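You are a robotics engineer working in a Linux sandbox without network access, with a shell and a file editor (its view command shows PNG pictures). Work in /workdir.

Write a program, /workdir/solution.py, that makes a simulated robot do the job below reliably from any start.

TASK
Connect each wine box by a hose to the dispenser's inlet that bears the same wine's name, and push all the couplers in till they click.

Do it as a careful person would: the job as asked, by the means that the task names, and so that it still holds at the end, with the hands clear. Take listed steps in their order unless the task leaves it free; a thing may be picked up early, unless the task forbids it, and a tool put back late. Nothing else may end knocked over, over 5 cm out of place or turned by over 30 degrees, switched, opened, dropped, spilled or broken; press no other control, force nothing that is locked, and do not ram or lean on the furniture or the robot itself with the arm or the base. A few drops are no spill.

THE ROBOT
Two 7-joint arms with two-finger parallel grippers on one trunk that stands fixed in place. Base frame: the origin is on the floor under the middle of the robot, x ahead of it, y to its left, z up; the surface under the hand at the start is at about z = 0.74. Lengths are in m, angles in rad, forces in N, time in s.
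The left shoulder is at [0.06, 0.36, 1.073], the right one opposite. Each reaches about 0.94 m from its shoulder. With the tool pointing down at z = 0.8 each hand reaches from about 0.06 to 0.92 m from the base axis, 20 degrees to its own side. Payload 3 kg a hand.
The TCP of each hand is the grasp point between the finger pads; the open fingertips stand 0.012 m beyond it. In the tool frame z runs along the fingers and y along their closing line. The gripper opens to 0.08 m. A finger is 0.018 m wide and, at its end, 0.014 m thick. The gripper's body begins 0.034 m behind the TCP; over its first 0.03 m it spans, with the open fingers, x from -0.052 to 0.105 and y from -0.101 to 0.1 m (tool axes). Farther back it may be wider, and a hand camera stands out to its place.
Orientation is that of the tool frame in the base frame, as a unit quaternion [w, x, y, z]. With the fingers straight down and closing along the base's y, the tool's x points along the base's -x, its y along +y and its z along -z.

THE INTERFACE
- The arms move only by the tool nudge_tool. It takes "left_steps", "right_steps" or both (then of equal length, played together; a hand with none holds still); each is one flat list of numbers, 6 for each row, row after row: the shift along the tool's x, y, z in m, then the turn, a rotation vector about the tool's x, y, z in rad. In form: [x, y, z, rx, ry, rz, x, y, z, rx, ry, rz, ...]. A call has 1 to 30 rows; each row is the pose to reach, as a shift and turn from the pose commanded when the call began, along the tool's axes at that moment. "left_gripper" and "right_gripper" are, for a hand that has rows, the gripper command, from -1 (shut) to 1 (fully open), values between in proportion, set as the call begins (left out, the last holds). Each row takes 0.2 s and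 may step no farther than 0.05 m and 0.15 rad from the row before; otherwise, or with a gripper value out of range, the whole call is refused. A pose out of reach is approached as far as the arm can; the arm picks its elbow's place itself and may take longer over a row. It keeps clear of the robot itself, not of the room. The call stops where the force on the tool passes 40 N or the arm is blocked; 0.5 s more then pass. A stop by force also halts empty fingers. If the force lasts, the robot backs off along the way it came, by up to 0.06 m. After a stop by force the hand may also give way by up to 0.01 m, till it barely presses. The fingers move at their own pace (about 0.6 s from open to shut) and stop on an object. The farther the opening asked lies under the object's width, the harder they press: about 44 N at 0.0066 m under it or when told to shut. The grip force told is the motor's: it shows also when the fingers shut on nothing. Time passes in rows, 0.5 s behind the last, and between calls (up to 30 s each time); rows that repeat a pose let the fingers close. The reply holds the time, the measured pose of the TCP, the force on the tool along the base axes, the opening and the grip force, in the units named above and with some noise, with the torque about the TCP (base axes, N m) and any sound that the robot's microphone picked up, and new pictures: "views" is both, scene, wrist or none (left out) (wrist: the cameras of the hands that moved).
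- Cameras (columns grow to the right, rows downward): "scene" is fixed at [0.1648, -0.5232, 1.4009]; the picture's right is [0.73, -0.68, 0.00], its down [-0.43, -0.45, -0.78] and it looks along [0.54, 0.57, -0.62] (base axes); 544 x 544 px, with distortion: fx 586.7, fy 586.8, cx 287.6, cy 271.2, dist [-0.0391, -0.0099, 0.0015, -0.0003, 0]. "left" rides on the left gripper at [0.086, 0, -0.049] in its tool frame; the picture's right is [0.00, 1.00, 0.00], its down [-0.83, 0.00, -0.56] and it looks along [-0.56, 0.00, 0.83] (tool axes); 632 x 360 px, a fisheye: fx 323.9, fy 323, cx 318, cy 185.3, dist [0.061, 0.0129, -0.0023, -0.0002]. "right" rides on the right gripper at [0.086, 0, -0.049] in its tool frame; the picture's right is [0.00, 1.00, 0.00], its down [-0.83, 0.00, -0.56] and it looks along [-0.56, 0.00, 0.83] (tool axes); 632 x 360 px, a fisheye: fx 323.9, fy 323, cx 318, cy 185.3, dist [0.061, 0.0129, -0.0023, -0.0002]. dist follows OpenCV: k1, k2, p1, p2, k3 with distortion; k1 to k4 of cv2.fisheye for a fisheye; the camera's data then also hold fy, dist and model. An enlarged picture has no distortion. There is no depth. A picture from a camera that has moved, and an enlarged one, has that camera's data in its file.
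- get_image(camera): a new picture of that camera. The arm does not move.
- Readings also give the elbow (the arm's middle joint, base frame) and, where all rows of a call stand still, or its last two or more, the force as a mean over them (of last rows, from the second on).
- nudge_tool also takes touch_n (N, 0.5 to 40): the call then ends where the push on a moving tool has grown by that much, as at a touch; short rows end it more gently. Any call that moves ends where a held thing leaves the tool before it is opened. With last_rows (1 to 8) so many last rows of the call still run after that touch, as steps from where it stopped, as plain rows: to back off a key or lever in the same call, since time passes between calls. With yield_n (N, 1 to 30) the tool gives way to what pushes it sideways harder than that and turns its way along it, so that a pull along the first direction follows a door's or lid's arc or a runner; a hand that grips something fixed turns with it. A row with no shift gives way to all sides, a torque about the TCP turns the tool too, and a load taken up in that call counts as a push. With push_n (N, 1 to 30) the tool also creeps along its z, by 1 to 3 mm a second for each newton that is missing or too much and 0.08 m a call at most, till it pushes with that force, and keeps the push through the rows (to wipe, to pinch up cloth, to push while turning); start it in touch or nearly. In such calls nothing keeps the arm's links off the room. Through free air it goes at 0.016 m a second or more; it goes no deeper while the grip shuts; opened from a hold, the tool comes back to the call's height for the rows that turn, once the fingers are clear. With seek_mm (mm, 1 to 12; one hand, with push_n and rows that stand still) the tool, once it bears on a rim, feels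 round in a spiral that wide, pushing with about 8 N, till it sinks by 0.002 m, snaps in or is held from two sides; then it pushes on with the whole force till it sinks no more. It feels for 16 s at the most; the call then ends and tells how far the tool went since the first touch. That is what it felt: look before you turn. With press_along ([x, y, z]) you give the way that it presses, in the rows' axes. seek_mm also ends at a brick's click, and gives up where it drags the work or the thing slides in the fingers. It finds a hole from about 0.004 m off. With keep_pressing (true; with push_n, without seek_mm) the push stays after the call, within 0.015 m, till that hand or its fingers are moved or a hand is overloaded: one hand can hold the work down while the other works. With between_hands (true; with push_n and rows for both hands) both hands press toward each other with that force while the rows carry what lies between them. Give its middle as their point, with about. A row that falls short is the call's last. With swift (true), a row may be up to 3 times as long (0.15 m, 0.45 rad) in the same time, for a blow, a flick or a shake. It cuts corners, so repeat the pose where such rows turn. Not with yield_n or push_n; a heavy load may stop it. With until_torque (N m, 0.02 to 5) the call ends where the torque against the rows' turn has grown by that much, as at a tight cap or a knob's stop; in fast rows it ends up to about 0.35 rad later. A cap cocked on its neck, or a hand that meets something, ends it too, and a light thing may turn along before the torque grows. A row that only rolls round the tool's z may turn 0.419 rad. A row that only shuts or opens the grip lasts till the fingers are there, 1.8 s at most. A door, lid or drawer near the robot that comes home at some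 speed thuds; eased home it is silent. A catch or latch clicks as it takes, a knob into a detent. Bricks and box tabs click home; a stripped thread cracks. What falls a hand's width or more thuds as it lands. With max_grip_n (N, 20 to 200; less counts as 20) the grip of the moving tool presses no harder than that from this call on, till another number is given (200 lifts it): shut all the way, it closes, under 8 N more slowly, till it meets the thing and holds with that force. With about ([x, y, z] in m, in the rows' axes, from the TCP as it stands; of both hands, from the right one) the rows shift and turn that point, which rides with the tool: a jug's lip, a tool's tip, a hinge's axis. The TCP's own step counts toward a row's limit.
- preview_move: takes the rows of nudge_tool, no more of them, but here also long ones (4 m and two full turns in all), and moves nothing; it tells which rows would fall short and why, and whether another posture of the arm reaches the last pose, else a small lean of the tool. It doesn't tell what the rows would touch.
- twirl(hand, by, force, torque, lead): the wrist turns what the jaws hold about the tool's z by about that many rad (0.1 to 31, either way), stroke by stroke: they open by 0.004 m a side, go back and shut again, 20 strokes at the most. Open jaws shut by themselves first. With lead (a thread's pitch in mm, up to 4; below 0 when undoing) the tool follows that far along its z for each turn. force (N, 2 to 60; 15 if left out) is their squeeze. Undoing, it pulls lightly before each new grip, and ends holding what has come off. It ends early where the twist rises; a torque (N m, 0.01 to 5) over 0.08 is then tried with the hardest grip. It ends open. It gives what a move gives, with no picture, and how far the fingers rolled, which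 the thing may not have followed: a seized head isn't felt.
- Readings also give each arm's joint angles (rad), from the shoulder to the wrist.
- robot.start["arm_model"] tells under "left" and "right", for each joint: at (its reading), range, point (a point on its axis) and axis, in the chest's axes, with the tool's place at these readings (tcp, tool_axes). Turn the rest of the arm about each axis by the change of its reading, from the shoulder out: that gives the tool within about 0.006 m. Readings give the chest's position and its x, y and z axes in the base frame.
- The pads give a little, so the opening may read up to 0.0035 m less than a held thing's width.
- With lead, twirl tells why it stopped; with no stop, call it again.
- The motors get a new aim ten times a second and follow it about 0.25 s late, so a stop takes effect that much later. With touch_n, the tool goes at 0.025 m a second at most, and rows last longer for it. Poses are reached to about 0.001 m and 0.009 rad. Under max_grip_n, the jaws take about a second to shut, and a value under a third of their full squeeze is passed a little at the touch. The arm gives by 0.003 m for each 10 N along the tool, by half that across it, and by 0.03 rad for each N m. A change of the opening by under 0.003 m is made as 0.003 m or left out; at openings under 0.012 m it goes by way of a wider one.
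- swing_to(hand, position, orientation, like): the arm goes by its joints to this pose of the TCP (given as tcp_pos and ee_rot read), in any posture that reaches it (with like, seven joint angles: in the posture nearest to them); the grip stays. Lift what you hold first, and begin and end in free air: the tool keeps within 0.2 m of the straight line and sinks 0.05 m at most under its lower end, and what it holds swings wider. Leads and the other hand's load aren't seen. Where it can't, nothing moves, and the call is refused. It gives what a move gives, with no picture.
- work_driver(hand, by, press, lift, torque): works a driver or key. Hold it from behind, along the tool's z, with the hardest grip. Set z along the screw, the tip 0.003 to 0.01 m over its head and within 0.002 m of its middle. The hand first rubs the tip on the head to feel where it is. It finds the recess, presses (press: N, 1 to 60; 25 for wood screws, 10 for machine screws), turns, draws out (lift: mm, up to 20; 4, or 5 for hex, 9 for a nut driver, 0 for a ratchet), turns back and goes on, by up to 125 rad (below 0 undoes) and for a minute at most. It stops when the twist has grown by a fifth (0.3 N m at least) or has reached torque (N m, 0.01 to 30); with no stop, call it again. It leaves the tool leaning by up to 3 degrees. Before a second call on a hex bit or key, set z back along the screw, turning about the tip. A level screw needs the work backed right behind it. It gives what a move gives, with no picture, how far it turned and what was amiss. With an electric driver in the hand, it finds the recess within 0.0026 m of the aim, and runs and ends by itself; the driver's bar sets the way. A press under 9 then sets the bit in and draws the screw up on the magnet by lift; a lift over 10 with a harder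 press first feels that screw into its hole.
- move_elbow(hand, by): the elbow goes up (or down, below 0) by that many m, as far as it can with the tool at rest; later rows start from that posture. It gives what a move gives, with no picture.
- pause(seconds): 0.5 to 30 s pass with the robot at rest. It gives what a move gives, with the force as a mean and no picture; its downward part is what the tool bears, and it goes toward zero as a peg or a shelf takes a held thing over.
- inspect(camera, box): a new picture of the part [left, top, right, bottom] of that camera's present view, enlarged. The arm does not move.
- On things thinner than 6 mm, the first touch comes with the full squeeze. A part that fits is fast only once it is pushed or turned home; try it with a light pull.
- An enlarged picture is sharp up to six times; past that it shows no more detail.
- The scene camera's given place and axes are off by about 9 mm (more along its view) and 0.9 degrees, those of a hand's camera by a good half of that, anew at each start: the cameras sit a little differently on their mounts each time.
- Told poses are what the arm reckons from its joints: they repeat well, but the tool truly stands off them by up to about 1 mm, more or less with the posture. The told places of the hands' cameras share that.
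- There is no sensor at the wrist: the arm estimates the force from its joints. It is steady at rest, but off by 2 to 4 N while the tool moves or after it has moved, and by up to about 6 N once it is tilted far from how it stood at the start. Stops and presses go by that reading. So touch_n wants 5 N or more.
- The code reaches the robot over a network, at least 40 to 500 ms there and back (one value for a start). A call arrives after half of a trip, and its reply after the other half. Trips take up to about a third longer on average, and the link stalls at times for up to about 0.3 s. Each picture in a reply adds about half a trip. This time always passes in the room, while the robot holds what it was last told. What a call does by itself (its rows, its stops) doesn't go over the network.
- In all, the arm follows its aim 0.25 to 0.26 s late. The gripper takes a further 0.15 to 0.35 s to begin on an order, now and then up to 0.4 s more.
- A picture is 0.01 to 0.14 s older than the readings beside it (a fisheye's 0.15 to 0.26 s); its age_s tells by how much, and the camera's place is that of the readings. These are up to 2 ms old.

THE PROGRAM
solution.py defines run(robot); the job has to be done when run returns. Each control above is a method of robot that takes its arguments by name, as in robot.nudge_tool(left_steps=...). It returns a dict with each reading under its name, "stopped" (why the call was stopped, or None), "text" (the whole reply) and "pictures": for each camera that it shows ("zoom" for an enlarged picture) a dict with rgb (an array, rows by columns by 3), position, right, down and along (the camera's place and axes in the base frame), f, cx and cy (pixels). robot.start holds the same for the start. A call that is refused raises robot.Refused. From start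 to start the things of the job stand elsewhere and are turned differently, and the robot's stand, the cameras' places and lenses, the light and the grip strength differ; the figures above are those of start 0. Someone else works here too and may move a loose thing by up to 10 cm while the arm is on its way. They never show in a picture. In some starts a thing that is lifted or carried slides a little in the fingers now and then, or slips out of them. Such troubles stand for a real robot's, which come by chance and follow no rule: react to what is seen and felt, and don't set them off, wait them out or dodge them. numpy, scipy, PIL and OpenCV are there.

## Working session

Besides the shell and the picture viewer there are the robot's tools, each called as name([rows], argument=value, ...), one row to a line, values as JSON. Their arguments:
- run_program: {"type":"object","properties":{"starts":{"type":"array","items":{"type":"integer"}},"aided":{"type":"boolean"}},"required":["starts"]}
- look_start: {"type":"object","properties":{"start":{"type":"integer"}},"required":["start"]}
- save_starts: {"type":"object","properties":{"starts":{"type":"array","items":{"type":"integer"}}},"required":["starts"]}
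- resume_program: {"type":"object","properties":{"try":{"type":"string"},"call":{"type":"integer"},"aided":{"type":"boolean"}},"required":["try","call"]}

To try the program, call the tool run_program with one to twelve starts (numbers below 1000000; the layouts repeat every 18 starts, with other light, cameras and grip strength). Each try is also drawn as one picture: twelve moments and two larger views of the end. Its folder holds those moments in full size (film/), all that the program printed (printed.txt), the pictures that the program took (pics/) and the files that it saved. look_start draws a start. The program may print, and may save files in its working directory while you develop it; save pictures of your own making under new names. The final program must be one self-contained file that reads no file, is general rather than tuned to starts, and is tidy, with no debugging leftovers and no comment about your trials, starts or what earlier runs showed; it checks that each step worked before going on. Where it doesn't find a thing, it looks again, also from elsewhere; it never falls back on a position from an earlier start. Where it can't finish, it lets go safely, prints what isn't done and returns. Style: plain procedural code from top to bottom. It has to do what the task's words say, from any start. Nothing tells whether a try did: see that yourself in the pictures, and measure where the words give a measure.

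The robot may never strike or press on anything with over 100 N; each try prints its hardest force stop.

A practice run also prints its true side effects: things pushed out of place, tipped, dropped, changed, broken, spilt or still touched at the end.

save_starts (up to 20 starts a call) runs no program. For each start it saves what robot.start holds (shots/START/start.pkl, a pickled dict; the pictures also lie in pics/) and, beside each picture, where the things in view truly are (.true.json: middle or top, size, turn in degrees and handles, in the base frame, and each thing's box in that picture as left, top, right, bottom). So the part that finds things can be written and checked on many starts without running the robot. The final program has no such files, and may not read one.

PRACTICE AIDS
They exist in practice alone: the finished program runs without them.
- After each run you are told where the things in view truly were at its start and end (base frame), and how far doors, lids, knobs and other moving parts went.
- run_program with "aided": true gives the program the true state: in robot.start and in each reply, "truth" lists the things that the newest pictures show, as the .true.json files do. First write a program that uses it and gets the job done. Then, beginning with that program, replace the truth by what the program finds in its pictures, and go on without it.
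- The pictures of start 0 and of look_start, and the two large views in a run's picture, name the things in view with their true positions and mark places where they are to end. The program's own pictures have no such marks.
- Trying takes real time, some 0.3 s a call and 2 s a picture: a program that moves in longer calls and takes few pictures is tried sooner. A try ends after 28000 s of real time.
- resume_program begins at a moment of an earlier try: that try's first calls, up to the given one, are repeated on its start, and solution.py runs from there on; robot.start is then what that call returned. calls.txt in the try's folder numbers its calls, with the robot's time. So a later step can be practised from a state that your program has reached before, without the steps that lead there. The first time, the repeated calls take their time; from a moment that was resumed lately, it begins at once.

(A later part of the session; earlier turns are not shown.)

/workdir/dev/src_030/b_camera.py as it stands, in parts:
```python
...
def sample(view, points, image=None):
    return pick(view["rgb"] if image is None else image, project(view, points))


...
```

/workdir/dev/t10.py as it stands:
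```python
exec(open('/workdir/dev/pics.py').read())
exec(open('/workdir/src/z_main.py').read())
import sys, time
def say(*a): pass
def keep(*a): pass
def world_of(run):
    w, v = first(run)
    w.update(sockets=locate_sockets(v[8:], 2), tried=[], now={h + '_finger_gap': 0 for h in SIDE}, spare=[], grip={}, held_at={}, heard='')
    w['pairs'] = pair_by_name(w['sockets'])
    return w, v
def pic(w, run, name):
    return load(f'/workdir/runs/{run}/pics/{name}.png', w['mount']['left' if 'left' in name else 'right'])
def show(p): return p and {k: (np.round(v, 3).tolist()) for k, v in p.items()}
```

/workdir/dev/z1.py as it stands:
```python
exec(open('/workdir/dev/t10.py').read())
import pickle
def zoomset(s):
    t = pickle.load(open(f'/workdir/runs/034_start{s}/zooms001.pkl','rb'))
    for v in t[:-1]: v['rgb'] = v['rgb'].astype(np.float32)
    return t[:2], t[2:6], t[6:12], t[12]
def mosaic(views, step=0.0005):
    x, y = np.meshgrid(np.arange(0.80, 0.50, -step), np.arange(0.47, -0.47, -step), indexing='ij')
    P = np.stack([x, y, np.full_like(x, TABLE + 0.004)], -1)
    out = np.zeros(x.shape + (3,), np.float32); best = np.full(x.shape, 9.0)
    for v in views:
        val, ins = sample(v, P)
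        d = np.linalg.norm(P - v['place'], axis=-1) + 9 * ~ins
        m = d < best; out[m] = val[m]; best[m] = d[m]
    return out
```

View /tmp/m.png

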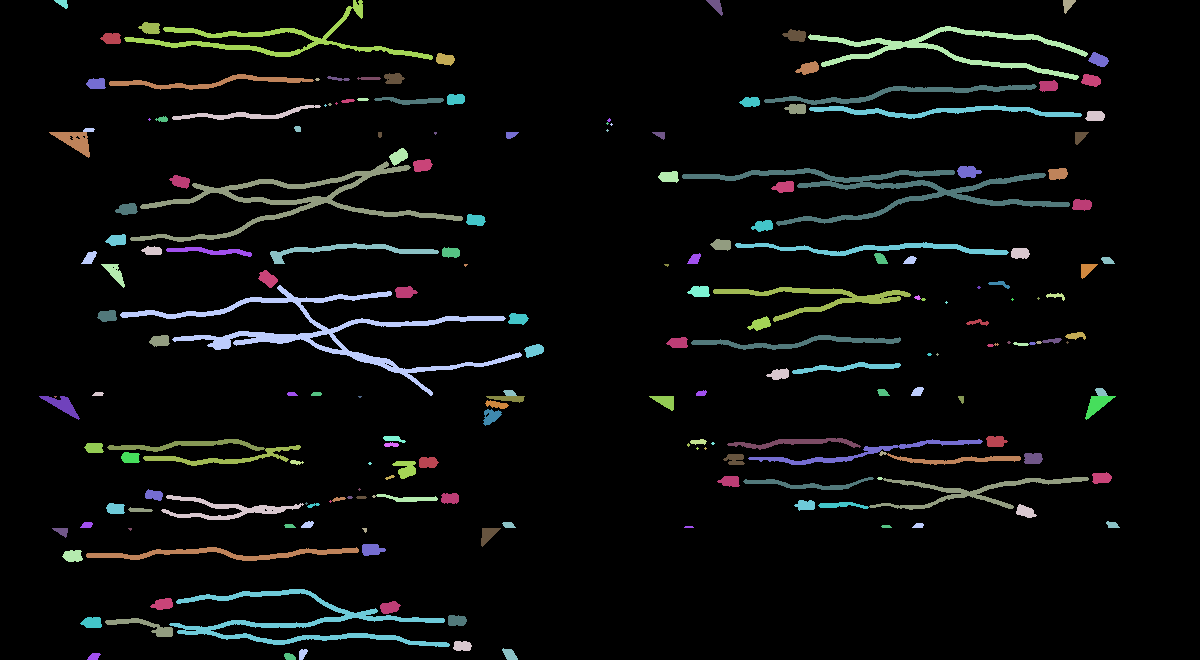

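```bash
cd /workdir && cat > dev/z3.py <<'EOF'
exec(open('/workdir/dev/z1.py').read())
def mask(rgb, a=0.17, b=0.07):
    rgb = rgb.astype(np.float32)
    red, green, _ = np.moveaxis(np.log((rgb + 8) / (cv2.medianBlur(rgb.astype(np.uint8), 51) + 8.0)), -1, 0)
    return (red > a) & (red - green > b)
import random
random.seed(int(sys.argv[1]))
fs = ['/workdir/runs/033_start134/pics/%s.png' % n for n in ('059_right','062_right','119_right')]
for r in ('033_start126','033_start129','033_start139','033_start127','033_start140','030_start124', '033_start132', '030_start120', '030_start119'):
    c = [f for f in sorted(glob.glob(f'/workdir/runs/{r}/pics/*.png')) if 'left' in f or 'right' in f][14:]
    fs += random.sample(c, 1)
out=[]
for f in fs:
    im = cv2.imread(f); m = mask(im[..., ::-1]); o = im.copy(); o[m] = (0,0,255); out.append(o)
cv2.imwrite('/tmp/m.png', np.vstack([np.hstack(out[i:i+3]) for i in range(0,12,3)]))
EOF
python3 dev/z3.py 1
```

```text
(no output)
```

View /tmp/m.png

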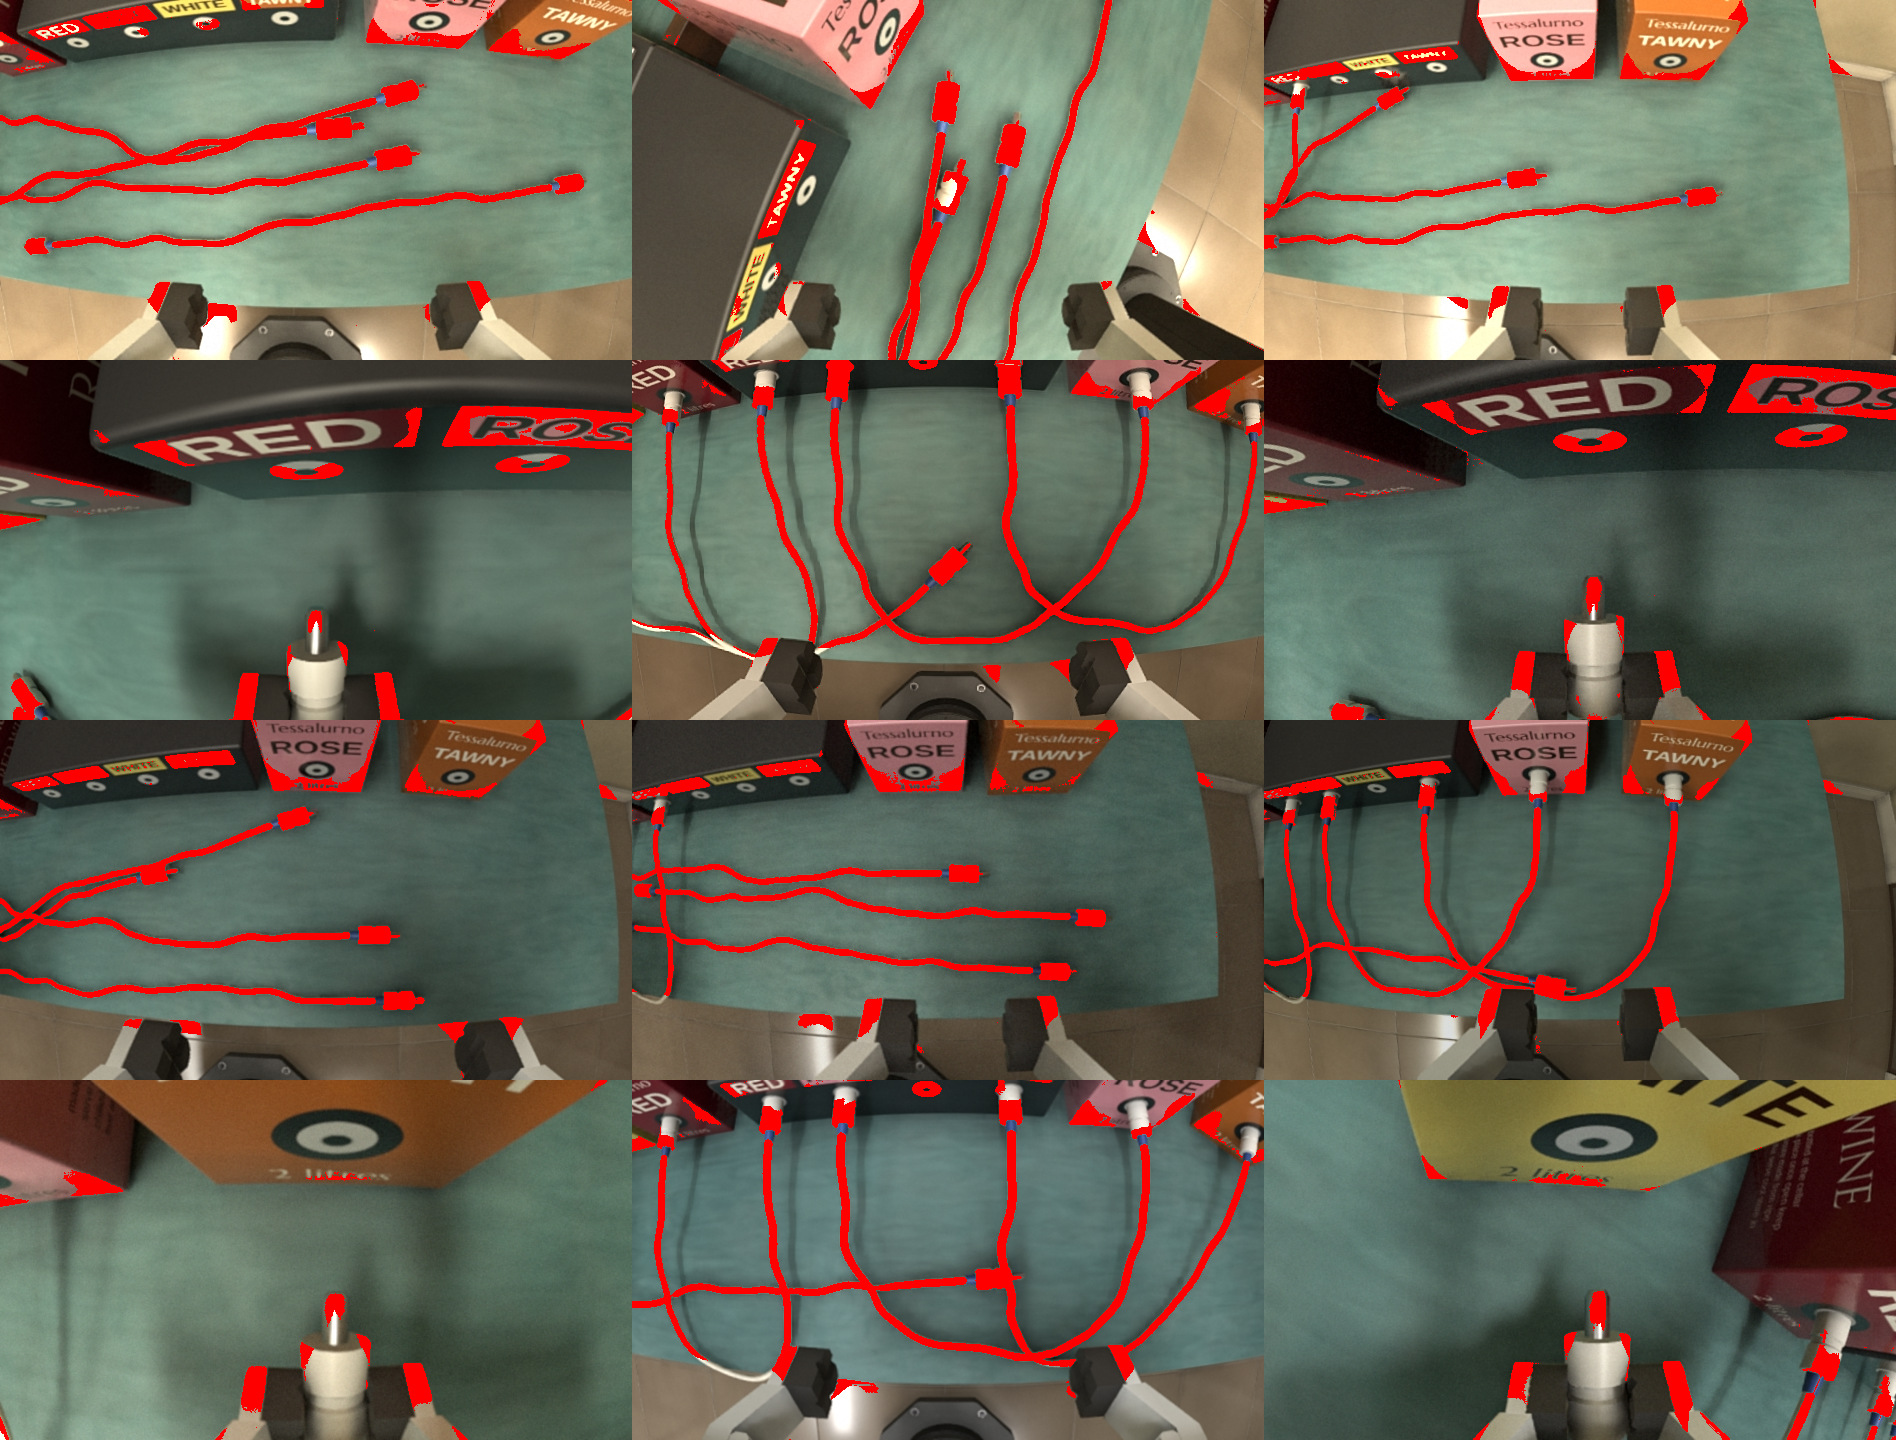

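```bash
cd /workdir && wc -l src/*.py && cat src/a_head.py src/e_motion.py src/f_room.py
```

```text
   41 src/a_head.py
   80 src/b_camera.py
  172 src/c_sockets.py
  101 src/d_couplers.py
  129 src/e_motion.py
  162 src/f_room.py
  137 src/g_boxes.py
  358 src/h_hoses.py
   40 src/z_main.py
 1220 total
"""Connect each wine box to the dispenser's inlet of the same wine.

The hand cameras are calibrated on the sockets, and boxes and inlets are paired by their names.
The boxes are eased back against the rail, which then takes the push.  For each hose, one hand
takes a coupler and draws it along until the other end shows itself by following; the other hand
takes that end, and each coupler is lined up by sight and pushed in till it clicks.

Lengths are in m and angles in degrees.  A hand's stance is [x, y, z, yaw, lean, roll].
"""
import contextlib
import itertools

import cv2
import numpy as np
from scipy import ndimage
from scipy.optimize import least_squares, linear_sum_assignment, minimize
from scipy.spatial.transform import Rotation

SIDE = {"left": 1, "right": -1}
OTHER = {"left": "right", "right": "left"}
UP = np.array([0.0, 0.0, 1.0])
SHOULDER = np.array([0.06, 0.36, 1.073])
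ELBOW_OUT = [-1.3, 0.9, 1.5, 2.43, -1.85, 0.9, -1.7]  # joint angles that keep the wrist well bent

# Sizes of the things.
TABLE = 0.74
SOCKET_Z = TABLE + 0.05
RING_RADIUS = 0.01105
BOX_DEPTH, BOX_WIDTH, BOX_HEIGHT = 0.17, 0.10, 0.135
DISPENSER_HEIGHT = 0.095
BODY_RADIUS, BODY_LENGTH = 0.009, 0.03
PIN_RADIUS, PIN_LENGTH = 0.0034, 0.013
HOSE_SPAN = 0.575  # between the middles of the two couplers of a straight hose
WINES = 4

# A coupler is held with the fingers leaning forward, the TCP behind and above its body's middle.
LEAN, GRIP_BACK, GRIP_RISE = 35, 0.0045, 0.0075
NOMINAL_GRIP = np.array([0.0223, 0, 0.0248]), np.array([0.819, 0, 0.574])  # the pin's tip and way in the tool's axes

# Heights of the TCP: over the boxes, and with a hose in tow.
HIGH, LOW = TABLE + 0.165, TABLE + 0.085


# ---------------------------------------------------------------- moving and looking

def hand_axes(yaw, lean, roll):
    """Tool axes with the camera side toward yaw, the fingers leaning that way, rolled about that heading."""
    angles = np.stack(np.broadcast_arrays(yaw, roll, np.negative(lean)), -1)
    return Rotation.from_euler("ZXY", angles, degrees=True).as_matrix() @ np.diag([1.0, -1.0, -1.0])


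def stance_of(hand, place, axes):
    yaw, roll, lean = Rotation.from_matrix(axes @ np.diag([1.0, -1.0, -1.0])).as_euler("ZXY", degrees=True)
    return np.array([*place, wrap(yaw - 90 * SIDE[hand]) + 90 * SIDE[hand], -lean, roll])


def tool(world, hand):
    w, x, y, z = world["now"][hand + "_ee_rot"]
    return np.array(world["now"][hand + "_tcp_pos"], float), Rotation.from_quat([x, y, z, w]).as_matrix()


def stance(world, hand):
    return stance_of(hand, *tool(world, hand))


def nudge(world, rows, **options):
    """Play rows ({hand: rows}) and keep the readings and what was heard."""
    steps = {hand + "_steps": [float(v) for v in np.ravel(own)] for hand, own in rows.items()}
    holding = [hand for hand in SIDE if holds(world, hand)]
    reply = world["robot"].nudge_tool(**steps, **options)
    world["now"] = {**world["now"], **reply}
    world["held_at"].update({hand: tool(world, hand)[0] for hand in holding})
    world["heard"] += " ".join(line for line in reply["text"].splitlines() if line.startswith("heard"))
    trace(world, rows, options, reply)  #D
    return reply


def move(world, goals, step=0.04, turn=7, still=0, **options):
    """Go straight to these stances ({hand: stance}); tell whether nothing stopped the way."""
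    starts = {hand: stance(world, hand) for hand in goals}
    ways = {hand: np.asarray(goals[hand]) - starts[hand] for hand in goals}
    count = int(max(max(np.linalg.norm(way[:3]) / step, np.abs(way[3:]).sum() / turn) for way in ways.values())) + 1
    shares = np.r_[np.arange(1, count + 1) / count, np.ones(still)]
    for part in np.array_split(shares, (len(shares) - 1) // 30 + 1):
        rows = {}
        for hand in goals:
            place, axes = tool(world, hand)
            path = starts[hand] + np.outer(part, ways[hand])
            turns = Rotation.from_matrix(axes.T @ hand_axes(*path[:, 3:].T)).as_rotvec()
            rows[hand] = np.hstack([(path[:, :3] - place) @ axes, turns])
        if nudge(world, rows, **options)["stopped"]:
            return False
        if any(np.linalg.norm(tool(world, hand)[0] - (starts[hand] + part[-1] * ways[hand])[:3]) > 0.012 for hand in goals):
            return False
    return True


def shift(world, hand, by, **options):
    return move(world, {hand: stance(world, hand) + [*by, 0, 0, 0]}, **options)


def rise(world, hand, height):
    """Go straight up to this height, unless the hand is there already."""
    place, _ = tool(world, hand)
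    return place[2] > height - 0.003 or shift(world, hand, (height - place[2]) * UP)


def at_level(goal, height):
    return np.r_[goal[:2], height, goal[3:]]


def bend_wrist(world, hand):
    """Lower the elbow outward before the wrist gets so straight that it would flip over."""
    joints = world["now"][hand + "_joint angles"]
    if 0 < joints[5] < 0.4 and joints[4] < -1:
        world["now"] = {**world["now"], **world["robot"].move_elbow(hand=hand, by=-0.04)}
        say("elbow", hand, np.array(joints), np.array(world["now"][hand + "_joint angles"]))  #D


def reset_posture(world, hand):
    """Swing an empty arm that stands high in free air to its best posture, with the hand ending where it is."""
    now = world["now"]
    if now[hand + "_joint angles"][5] < 0.55 and now[hand + "_tcp_pos"][2] > HIGH + 0.06:
        pose = {"position": list(now[hand + "_tcp_pos"]), "orientation": list(now[hand + "_ee_rot"])}
        with contextlib.suppress(world["robot"].Refused):
            world["now"] = {**now, **world["robot"].swing_to(hand=hand, like=ELBOW_OUT, **pose)}
        say("swing", hand, np.array(now[hand + "_joint angles"]), np.array(world["now"][hand + "_joint angles"]))  #D


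def hover(world, goals, **options):
    """Take empty hands to these stances by a way that leads over the boxes; an idle hand makes room."""
    for hand, goal in list(goals.items()):
        idle = OTHER[hand]
        crowding = 0.47 - SIDE[hand] * (goal[1] - tool(world, idle)[0][1])
        if idle not in goals and not holds(world, idle) and crowding > 0:
            now = stance(world, idle)
            goals[idle] = np.r_[now[0], now[1] + SIDE[idle] * crowding, max(now[2], HIGH), now[3:]]
    for hand in goals:
        rise(world, hand, HIGH)
        bend_wrist(world, hand)
    return move(world, goals, **options)


def set_fingers(world, hand, gap):
    nudge(world, {hand: np.zeros(6)}, **{hand + "_gripper": gap / 0.04 - 1})


def finger_gap(world, hand):
    return world["now"][hand + "_finger_gap"]


def holds(world, hand):
    return finger_gap(world, hand) > 0.003 and world["now"][hand + "_grasp_force"] > 8


def look(world, hand):
    picture = world["robot"].get_image(camera=hand)["pictures"][hand]
    return make_view(picture, hand, world["mount"][hand])


def look_closer(world, view, point, half):
    """An enlarged picture round this point, from the camera that took the view."""
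    height, width = view["rgb"].shape[:2]
    u, v = np.clip(project(view, point), half, [width - half, height - half]).astype(int).tolist()
    reply = world["robot"].inspect(camera=view["hand"], box=[u - half, v - half, u + half, v + half])
    return make_view(reply["pictures"]["zoom"], view["hand"], world["mount"][view["hand"]])


def mirrored(hand, x, y, z, yaw, lean):
    return np.array([x, SIDE[hand] * y, z, SIDE[hand] * yaw, lean, 0])


# ---------------------------------------------------------------- room for the hand

def hand_hull(stances, gaps=None):
    """Points on the outside of the gripper in these stances; with gaps, on its opened fingers too."""
    bar = np.linspace(-0.101, 0.101, 13)
    body = [(x, y, z) for half, z in ((0.017, -0.034), (0.025, -0.07), (0.025, -0.11)) for x in (-half, half) for y in bar]
    body += [(x, y, z) for x, z in ((-0.052, -0.046), (-0.052, -0.084)) for y in (-0.025, -0.008, 0.008, 0.025)]
    body += [(x, y, z) for x, z in ((0.0965, -0.052), (0.112, -0.071), (0.077, -0.065)) for y in (-0.013, 0.013)]
    points = np.broadcast_to(body, (len(stances), len(body), 3))
    if gaps is not None:
        finger = [(x, y, z) for x, z in ((0.009, 0.012), (0, 0.012), (-0.009, 0.012), (-0.009, 0)) for y in (0, 0.007, 0.014)]
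        finger = np.array(finger + [(-0.011, 0.026, -0.02), (0.011, 0.026, -0.02)]) + np.reshape(gaps, (-1, 1, 1)) * [0, 0.5, 0]
        points = np.concatenate([points, finger, finger * [1, -1, 1]], 1)
    return stances[:, None, :3] + points @ hand_axes(*stances[:, 3:].T).transpose(0, 2, 1)


def standing_blocks(sockets):
    """The boxes, the dispenser and the plugged couplers, as (place, yaw, near end, far end, half width, top)."""
    blocks = [(s["place"], s["yaw"], 0, BOX_DEPTH, BOX_WIDTH / 2, TABLE + (BOX_HEIGHT if s["box"] else DISPENSER_HEIGHT)) for s in sockets]
    return blocks + [(s["place"], s["yaw"], -0.05, 0, BODY_RADIUS, SOCKET_Z + BODY_RADIUS) for s in sockets if s["filled"]]


def lying_blocks(couplers):
    places = [(np.r_[pose[:2], 0], pose[2]) for pose in couplers]
    bodies = [(*place, -BODY_LENGTH / 2, BODY_LENGTH / 2, BODY_RADIUS, TABLE + 2 * BODY_RADIUS) for place in places]
    return bodies + [(*place, -0.025, 0.028, PIN_RADIUS, TABLE + BODY_RADIUS + PIN_RADIUS) for place in places]


def clearance(points, blocks):
    """How far each set of points keeps from the blocks; below nought where it enters one."""
    least = np.full(points.shape[:-2], 1.0)
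    for place, yaw, near, far, half, top in blocks:
        ahead, left = (points - place) @ heading(yaw), (points - place) @ heading(yaw + 90)
        outside = np.maximum(np.maximum(near - ahead, ahead - far), np.maximum(np.abs(left) - half, points[..., 2] - top))
        least = np.minimum(least, outside.min(-1))
    return least


def spare_reach(hand, stances):
    """How much farther the arm could stretch in these stances; below nought where it falls short."""
    along = hand_axes(*np.moveaxis(stances[..., 3:], -1, 0))[..., 2]
    wrist = stances[..., :3] - 0.207 * along - SHOULDER * [1, SIDE[hand], 1]
    axial = (wrist * along).sum(-1)
    spare = 0.71 - np.hypot(axial, np.linalg.norm(wrist - axial[..., None] * along, axis=-1) - 0.088)
    return np.where(np.abs(SIDE[hand] * stances[..., 3] - 50) <= 95, spare, -1)


def on_hose(view, points):
    """Which of these points have a hose or a coupler at them."""
    values, inside = sample(view, points, tints(view))
    return inside & (values[..., 0] > 0.3) & (values[..., 2] > 0.2)


def clutter_round(view, pose):
    """The points round a lying coupler that other hoses cover."""
    ahead, left = (np.ravel(grid) for grid in np.meshgrid(np.arange(-0.13, 0.061, 0.002), np.arange(-0.06, 0.061, 0.002)))
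    own = (np.abs(left) < np.where(np.abs(ahead) < 0.019, 0.0125, np.maximum(0.007, -0.18 * ahead))) & (ahead < 0.031)
    points = on_table(pose, ahead, left)
    return points[on_hose(view, points) & ~own]


def raised_hoses(sockets):
    """Points on the stretch of each plugged hose that stands off the table."""
    stretches = [s["place"] - np.outer(np.arange(0.04, 0.115, 0.003), heading(s["yaw"])) for s in sockets if s["filled"]]
    return np.reshape(stretches, (-1, 3))


def crossings(world, view, pose):
    """How far ahead of a lying coupler's middle other hoses cross its line."""
    ahead = np.arange(-0.06, 0.05, 0.002)
    left, right = (ahead[on_hose(view, on_table(pose, ahead, np.full_like(ahead, lane)))] for lane in (0.015, -0.015))
    seen = np.add.outer(left, right)[np.abs(np.subtract.outer(left, right)) < 0.02] / 2
    raised = raised_hoses(world["sockets"]) - np.r_[pose[:2], 0]
    return np.unique(np.r_[seen, (raised @ heading(pose[2]))[np.abs(raised @ heading(pose[2] + 90)) < 0.012]].round(3))


def swept(points, stances, gaps, near, far):
    """How many of these points the fingers sweep as they shut in each stance, between near and far ahead of the TCP."""
    ahead, left = (((points - stances[:, None, :3]) * heading(stances[:, 3:4] + turn)).sum(-1) for turn in (0, 90))
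    return ((np.abs(left) < gaps[:, None] / 2 + 0.015) & (ahead > near) & (ahead < far)).sum(1)


def best_grip(world, hand, pose, couplers, view, holds_at):
    """The best stance and opening to grip at one of these places (behind a coupler's middle, raised); None where there is no room.

    The hand lines up with the coupler where it can, else it comes askew and its fingers turn the
    coupler as they shut.  They keep off other hoses, or grip high enough to pass over one that lies alongside.
    """
    choices = itertools.product(range(-65, 66, 5), (25, LEAN, 42, 49), (0.023, 0.027, 0.034, 0.045, 0.06, 0.08), (-0.005, 0, 0.005), holds_at)
    twist, lean, gaps, aside, back, rise = np.array([(*choice[:-1], *choice[-1]) for choice in choices]).T
    yaws = wrap(pose[2] + twist - 90 * SIDE[hand]) + 90 * SIDE[hand]
    stances = np.column_stack([on_table(pose, -back, aside * gaps / 0.05) + np.outer(GRIP_RISE + rise, UP), yaws, lean, 0 * lean])
    cost = (twist / 30) ** 2 + ((lean - LEAN) / 12) ** 2 + 10 * gaps + 40 * np.abs(aside) + 400 * rise + 80 * (back - GRIP_BACK)
    needed = 0.02 + 0.015 * np.abs(np.sin(np.radians(twist))) + 0.1 * (back - GRIP_BACK)
    reach = spare_reach(hand, stances)
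    cost += 100 * np.maximum(0.01 - reach, 0)
    fit = (reach > 0) & (gaps * np.cos(np.radians(twist)) > needed)
    stances, twist, gaps, rise, cost = (values[fit] for values in (stances, twist, gaps, rise, cost))

    others = lying_blocks([c for c in couplers if 0.01 < apart(c, pose) < 0.16])
    hull = hand_hull(stances, gaps)
    between = on_table(stances[:, [0, 1, 3]], np.zeros(9), np.linspace(-0.5, 0.5, 9) * gaps[:, None])
    room = np.min([clearance(hull, standing_blocks(world["sockets"])) - 0.003, clearance(hull, others + lying_blocks([pose])) - 0.001,
                   clearance(between, others) - 0.003], 0)
    across = on_table(pose, *(np.ravel(grid) for grid in np.meshgrid(crossings(world, view, pose), np.linspace(-0.03, 0.03, 13))))
    straddling = swept(np.vstack([across, raised_hoses(world["sockets"])]), stances, gaps, -0.012, 0.016) > 0
    cost += 200 * np.maximum(0.003 - room, 0) + 100 * ((room < 0) | straddling)
    clutter = clutter_round(view, pose)
    cost += np.where(rise > 0, 3, 12) * np.minimum(swept(clutter, stances, gaps, -0.006, 0.01) / 12, 1)
    cost += np.minimum(swept(clutter, stances, gaps, -0.025, 0.015) / 40, 1)
    for tried in world["tried"]:
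        cost += 3 * (np.hypot(*(stances - tried)[:, :2].T) < 0.02) * (1 + (np.abs(stances[:, 3] - tried[3]) < 12))
    if not (cost < 100).any():
        return None
    best = cost.argmin()
    return {"stance": stances[best], "twist": twist[best], "gap": gaps[best], "cost": cost[best], "pull": 0}


def plan_grasp(world, hand, pose, couplers, view):
    """How to take a coupler; one that lies under another hose or in a tight spot is first pulled clear by its own hose."""
    across = crossings(world, view, pose)
    free = not ((across > -0.022) & (across < 0.034)).any()
    plan = free and best_grip(world, hand, pose, couplers, view, [(GRIP_BACK, 0), (GRIP_BACK, 0.005)])
    if plan:
        return plan
    pull = 0.055 - across[(across > -0.05) & (across < 0.034)].min(initial=0.045)
    plan = best_grip(world, hand, pose, couplers, view, [(max(pull - 0.025, 0.035) + more, 0) for more in (0, 0.012, 0.024)])
    return plan and {**plan, "pull": pull, "cost": plan["cost"] + 2}


def free_spot(world, hand, view, near):
    """A pose near this one, on bare table, where a coupler can be taken with the hand in line."""
    middle = np.mean([s["place"][1] for s in world["sockets"] if not s["box"]])
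    ys = np.clip(near[1], middle - 0.45, middle + 0.45) + np.arange(-0.08, 0.081, 0.01)
    poses = np.array(list(itertools.product(np.arange(0.58, 0.71, 0.01), ys, SIDE[hand] * np.arange(0, 91, 15))))
    stances = np.column_stack([on_table(poses, np.zeros(1), np.zeros(1))[:, 0] + GRIP_RISE * UP, poses[:, 2], np.outer(np.ones(len(poses)), [LEAN, 0])])
    room = np.minimum(clearance(hand_hull(stances, np.full(len(poses), 0.04)), standing_blocks(world["sockets"])), spare_reach(hand, stances))
    ahead, left = (np.ravel(grid) for grid in np.meshgrid(np.arange(-0.03, 0.031, 0.004), np.arange(-0.032, 0.033, 0.004)))
    cost = 30 * on_hose(view, on_table(poses, ahead, left)).mean(1) + 100 * np.maximum(0.02 - room, 0)
    cost += 10 * np.hypot(*(poses - near)[:, :2].T) + np.abs(wrap(poses[:, 2] - near[2])) / 60
    if holds(world, OTHER[hand]):
        cost += 200 * np.maximum(np.hypot(*(poses[:, :2] - tool(world, OTHER[hand])[0][:2]).T) - HOSE_SPAN + 0.02, 0)
    return poses[cost.argmin()]


def line_up(hand, socket, grip, short, roll):
    """The stance that sets the held pin on the socket's axis, with its tip this far short of the mouth."""
    tip, way = grip
    righting = Rotation.align_vectors([hand_axes(0, LEAN, 0)[0]], [way])[0].as_matrix()
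    axes = hand_axes(socket["yaw"], LEAN, roll) @ righting
    return stance_of(hand, socket["place"] - short * heading(socket["yaw"]) - axes @ tip, axes)


def plug_room(sockets, hand, socket, grip=NOMINAL_GRIP):
    """The roll about the pin that suits this socket best, and the room that the hand then has."""
    rolls = np.arange(-21, 22, 3)
    stances = np.array([line_up(hand, socket, grip, -PIN_LENGTH, roll) for roll in rolls])
    room = clearance(hand_hull(stances), standing_blocks(sockets))
    best = np.argmax(np.minimum(room, 0.012) + 3 * np.minimum(spare_reach(hand, stances), 0.004) - 0.0001 * np.abs(rolls))
    return rolls[best], room[best]
```

```bash
cd /workdir && cat src/g_boxes.py src/z_main.py
```

```text
# ---------------------------------------------------------------- the table and the boxes

def overview(hand):
    return mirrored(hand, 0.59, 0.22, TABLE + 0.26, 0, 40)


def look_from(world, x, y, height, yaw, lean):
    """One picture from each hand, the left one in this stance and the right one in its mirror image."""
    hover(world, {hand: mirrored(hand, x, y, TABLE + height, yaw, lean) for hand in SIDE}, still=3)
    return [look(world, hand) for hand in SIDE]


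def first_look(world):
    """Calibrate the cameras and find all sockets, looking from more places while some are missing."""
    views = [make_view(world["robot"].start["pictures"][hand], hand, np.zeros(6)) for hand in SIDE]
    for place in ((0.58, 0.16, 0.22, 180, -10), (0.6, 0.28, 0.165, 180, -25), (0.6, 0.3, 0.22, 120, 10)):
        views += look_from(world, *place)
    for x, y in ((0.58, 0.26), (0.58, 0.15), (0.55, 0.36)):
        views += look_over(world) + look_from(world, x, y, 0.2, 0, 55)
        calibrate(world, views)
        world["sockets"] = locate_sockets(views[8:], 2)
        if sorted(socket["box"] for socket in world["sockets"]) == [False] * WINES + [True] * WINES:
            return views[-4:-2]
    return None


def look_over(world):
    hover(world, {hand: overview(hand) for hand in SIDE})
    for hand in SIDE:
        reset_posture(world, hand)
    move(world, {hand: overview(hand) for hand in SIDE}, still=3)
    return [look(world, hand) for hand in SIDE]


def update_sockets(world, views):
    """Follow the boxes that have moved, and note sockets that are open again."""
    open_now = locate_sockets(views, 1)
    for box in (True, False):
        known = [socket for socket in world["sockets"] if socket["box"] == box]
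        seen = [socket for socket in open_now if socket["box"] == box]
        gaps = np.reshape([apart(k["place"], s["place"]) + 0.02 * k["filled"] for k in known for s in seen], (len(known), -1))
        for i, j in zip(*linear_sum_assignment(gaps)):
            if gaps[i, j] < (0.13 if box and not known[i]["filled"] else 0.03):
                known[i].update(place=seen[j]["place"], yaw=seen[j]["yaw"], filled=False)


def lying_couplers(world, views):
    """The couplers that lie on the table, each from the view that sees it most nearly from above."""
    taken = [s["place"] - 0.015 * heading(s["yaw"]) for s in world["sockets"] if s["filled"]]
    taken += [tool(world, hand)[0] - GRIP_RISE * UP for hand in SIDE if holds(world, hand)]
    sights = [(view, pose) for view in views for pose in find_couplers(view)]
    couplers = []
    for view, pose in sorted(sights, key=lambda sight: apart(sight[0]["place"], sight[1])):
        middle = np.r_[pose[:2], TABLE + BODY_RADIUS]
        on_a_face = clearance(middle[None], standing_blocks([{**s, "filled": False} for s in world["sockets"]])) < 0.003
        off_table = any(apart(at_height(view, middle, place[2]), place) < 0.018 for place in taken)
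        if not on_a_face and not off_table and all(apart(pose, other) > 0.015 for other in couplers):
            couplers.append(pose)
    return couplers


def way_to_rail(world, box):
    """How far a box can slide along its length; the rail runs behind the dispenser."""
    rail = np.median([s["place"][0] for s in world["sockets"] if not s["box"]]) + BOX_DEPTH
    ahead, aside, _ = heading(box["yaw"])
    return (rail - box["place"][0] - BOX_WIDTH / 2 * abs(aside)) / ahead - BOX_DEPTH


def turned(box, yaw):
    """The box after it has been turned toward square about its hindmost corner."""
    def corner(angle):
        return BOX_DEPTH * heading(angle) - np.sign(box["yaw"]) * BOX_WIDTH / 2 * heading(angle + 90)

    return {**box, "place": box["place"] + corner(box["yaw"]) - corner(yaw), "yaw": yaw}


def yaw_for_plugging(world, hand, box):
    """The box's yaw, or the nearest one at which its neighbours leave the hand room to plug it."""
    others = [s for s in world["sockets"] if s is not box]
    for yaw in np.linspace(box["yaw"], box["yaw"] / 3, 11):
        trial = turned(box, yaw)
        if plug_room(others + [trial], hand, trial)[1] > (0.005 if yaw == box["yaw"] else 0.011):
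            break
    return yaw


def ease_box(world, box):
    """Ease a box back with two fingers as far as there is room, or turn it at the rail; tell whether it did."""
    hand = "left" if box["place"][1] > 0 else "right"
    along, yaw = heading(box["yaw"]), np.clip(box["yaw"], -10, 10)
    touch = box["place"] + 0.012 * UP - (0.013 + 0.034 * abs(np.tan(np.radians(box["yaw"] - yaw)))) * along
    depths = np.arange(-0.02, max(way_to_rail(world, box), 0) + 0.001, 0.001)
    path = np.column_stack([touch + np.outer(depths, along), np.outer(np.ones_like(depths), [yaw, LEAN, 0])])
    others = standing_blocks([s for s in world["sockets"] if s is not box])
    depth = max(depths[np.cumprod(clearance(hand_hull(path), others) > 0.005) > 0], default=-1)
    settled = all(way_to_rail(world, s) < 0.006 for s in world["sockets"] if s["box"] and not s["filled"])
    aim = yaw_for_plugging(world, hand, box) if settled and depth > -0.002 else box["yaw"]
    if depth < 0.005 and aim == box["yaw"]:
        return False
    say("ease", hand, box["place"], box["yaw"], "depth", depth, "aim", aim)  #D
    hover(world, {hand: at_level(path[0], HIGH)}, **{hand + "_gripper": 0.0})
    arrived = move(world, {hand: path[0]}, step=0.02, touch_n=12)
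    if arrived:
        move(world, {hand: np.r_[touch + (depth + 0.002) * along, yaw, LEAN, 0]}, step=0.003, touch_n=22)
        box["place"] = box["place"] + np.clip((tool(world, hand)[0] - touch) @ along, 0, max(depth, 0)) * along
        if aim != box["yaw"]:
            swing_box(world, hand, box, aim)
    shift(world, hand, -0.02 * along)
    return arrived


def swing_box(world, hand, box, yaw):
    """Press a box against the rail and draw its front sideways till it stands at this yaw."""
    goal, along = turned(box, yaw), heading((box["yaw"] + yaw) / 2)
    aside = goal["place"] - box["place"]
    shares = np.r_[np.zeros(4), np.linspace(0, 1, 20), np.ones(4)]
    _, axes = tool(world, hand)
    rows = np.outer(shares, np.r_[(aside - (aside @ along) * along) @ axes, 0, 0, 0])
    nudge(world, {hand: rows}, push_n=17, press_along=(along @ axes).tolist())
    box.update(goal)


def settle_boxes(world, views):
    """Get the boxes that are still to be plugged against the rail; return pictures of the table as it then is."""
    for _ in range(4):
        update_sockets(world, views)
        boxes = [s for s in world["sockets"] if s["box"] and not s["filled"]]
        pushes = 0
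        while pushes < 8 and any(ease_box(world, box) for box in sorted(boxes, key=lambda s: s["place"][0])):
            pushes += 1
        if not pushes:
            return views
        views = look_over(world)
    update_sockets(world, views)
    return views


# ---------------------------------------------------------------- the job

def plugging_turn(world, pair):
    """Half-done pairs come first, then short loops near the middle, so that later hoses have few of them to get past."""
    middle = np.mean([s["place"][1] for s in world["sockets"] if not s["box"]])
    left, right = (socket["place"][1] - middle for socket in pair.values())
    return left - right + 0.2 * abs(left + right) - ends_in(pair)


def unfinished(world):
    return sorted([pair for pair in world["pairs"] if ends_in(pair) < 2], key=lambda pair: plugging_turn(world, pair))


def run(robot):
    world = {"robot": robot, "now": robot.start, "heard": "", "mount": {hand: np.zeros(6) for hand in SIDE},
             "sockets": [], "pairs": [], "grip": {}, "held_at": {}, "spare": [], "tried": []}
    views = first_look(world)
    if views is None:
        print("Not done: I could not find all boxes and inlets, so no hose is connected.")
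        return
    world["pairs"] = pair_by_name(world["sockets"])
    for _ in range(WINES + 6):
        try:
            views = settle_boxes(world, views)
            say("=== pair", [s["place"][1] for s in unfinished(world)[0].values()])  #D
            connect(world, unfinished(world), views)
        except robot.Refused as refusal:
            print("A move was refused:", refusal)
        for hand in SIDE:
            put_aside(world, hand)
        views = look_over(world)
        update_sockets(world, views)
        if not unfinished(world):
            print("Done: every box is connected to its inlet, and each coupler has clicked.")
            return
    for pair in unfinished(world):
        box = next(socket for socket in pair.values() if socket["box"])
        print(f"Not done: the box at y = {box['place'][1]:.2f} m is not connected to its inlet.")
```

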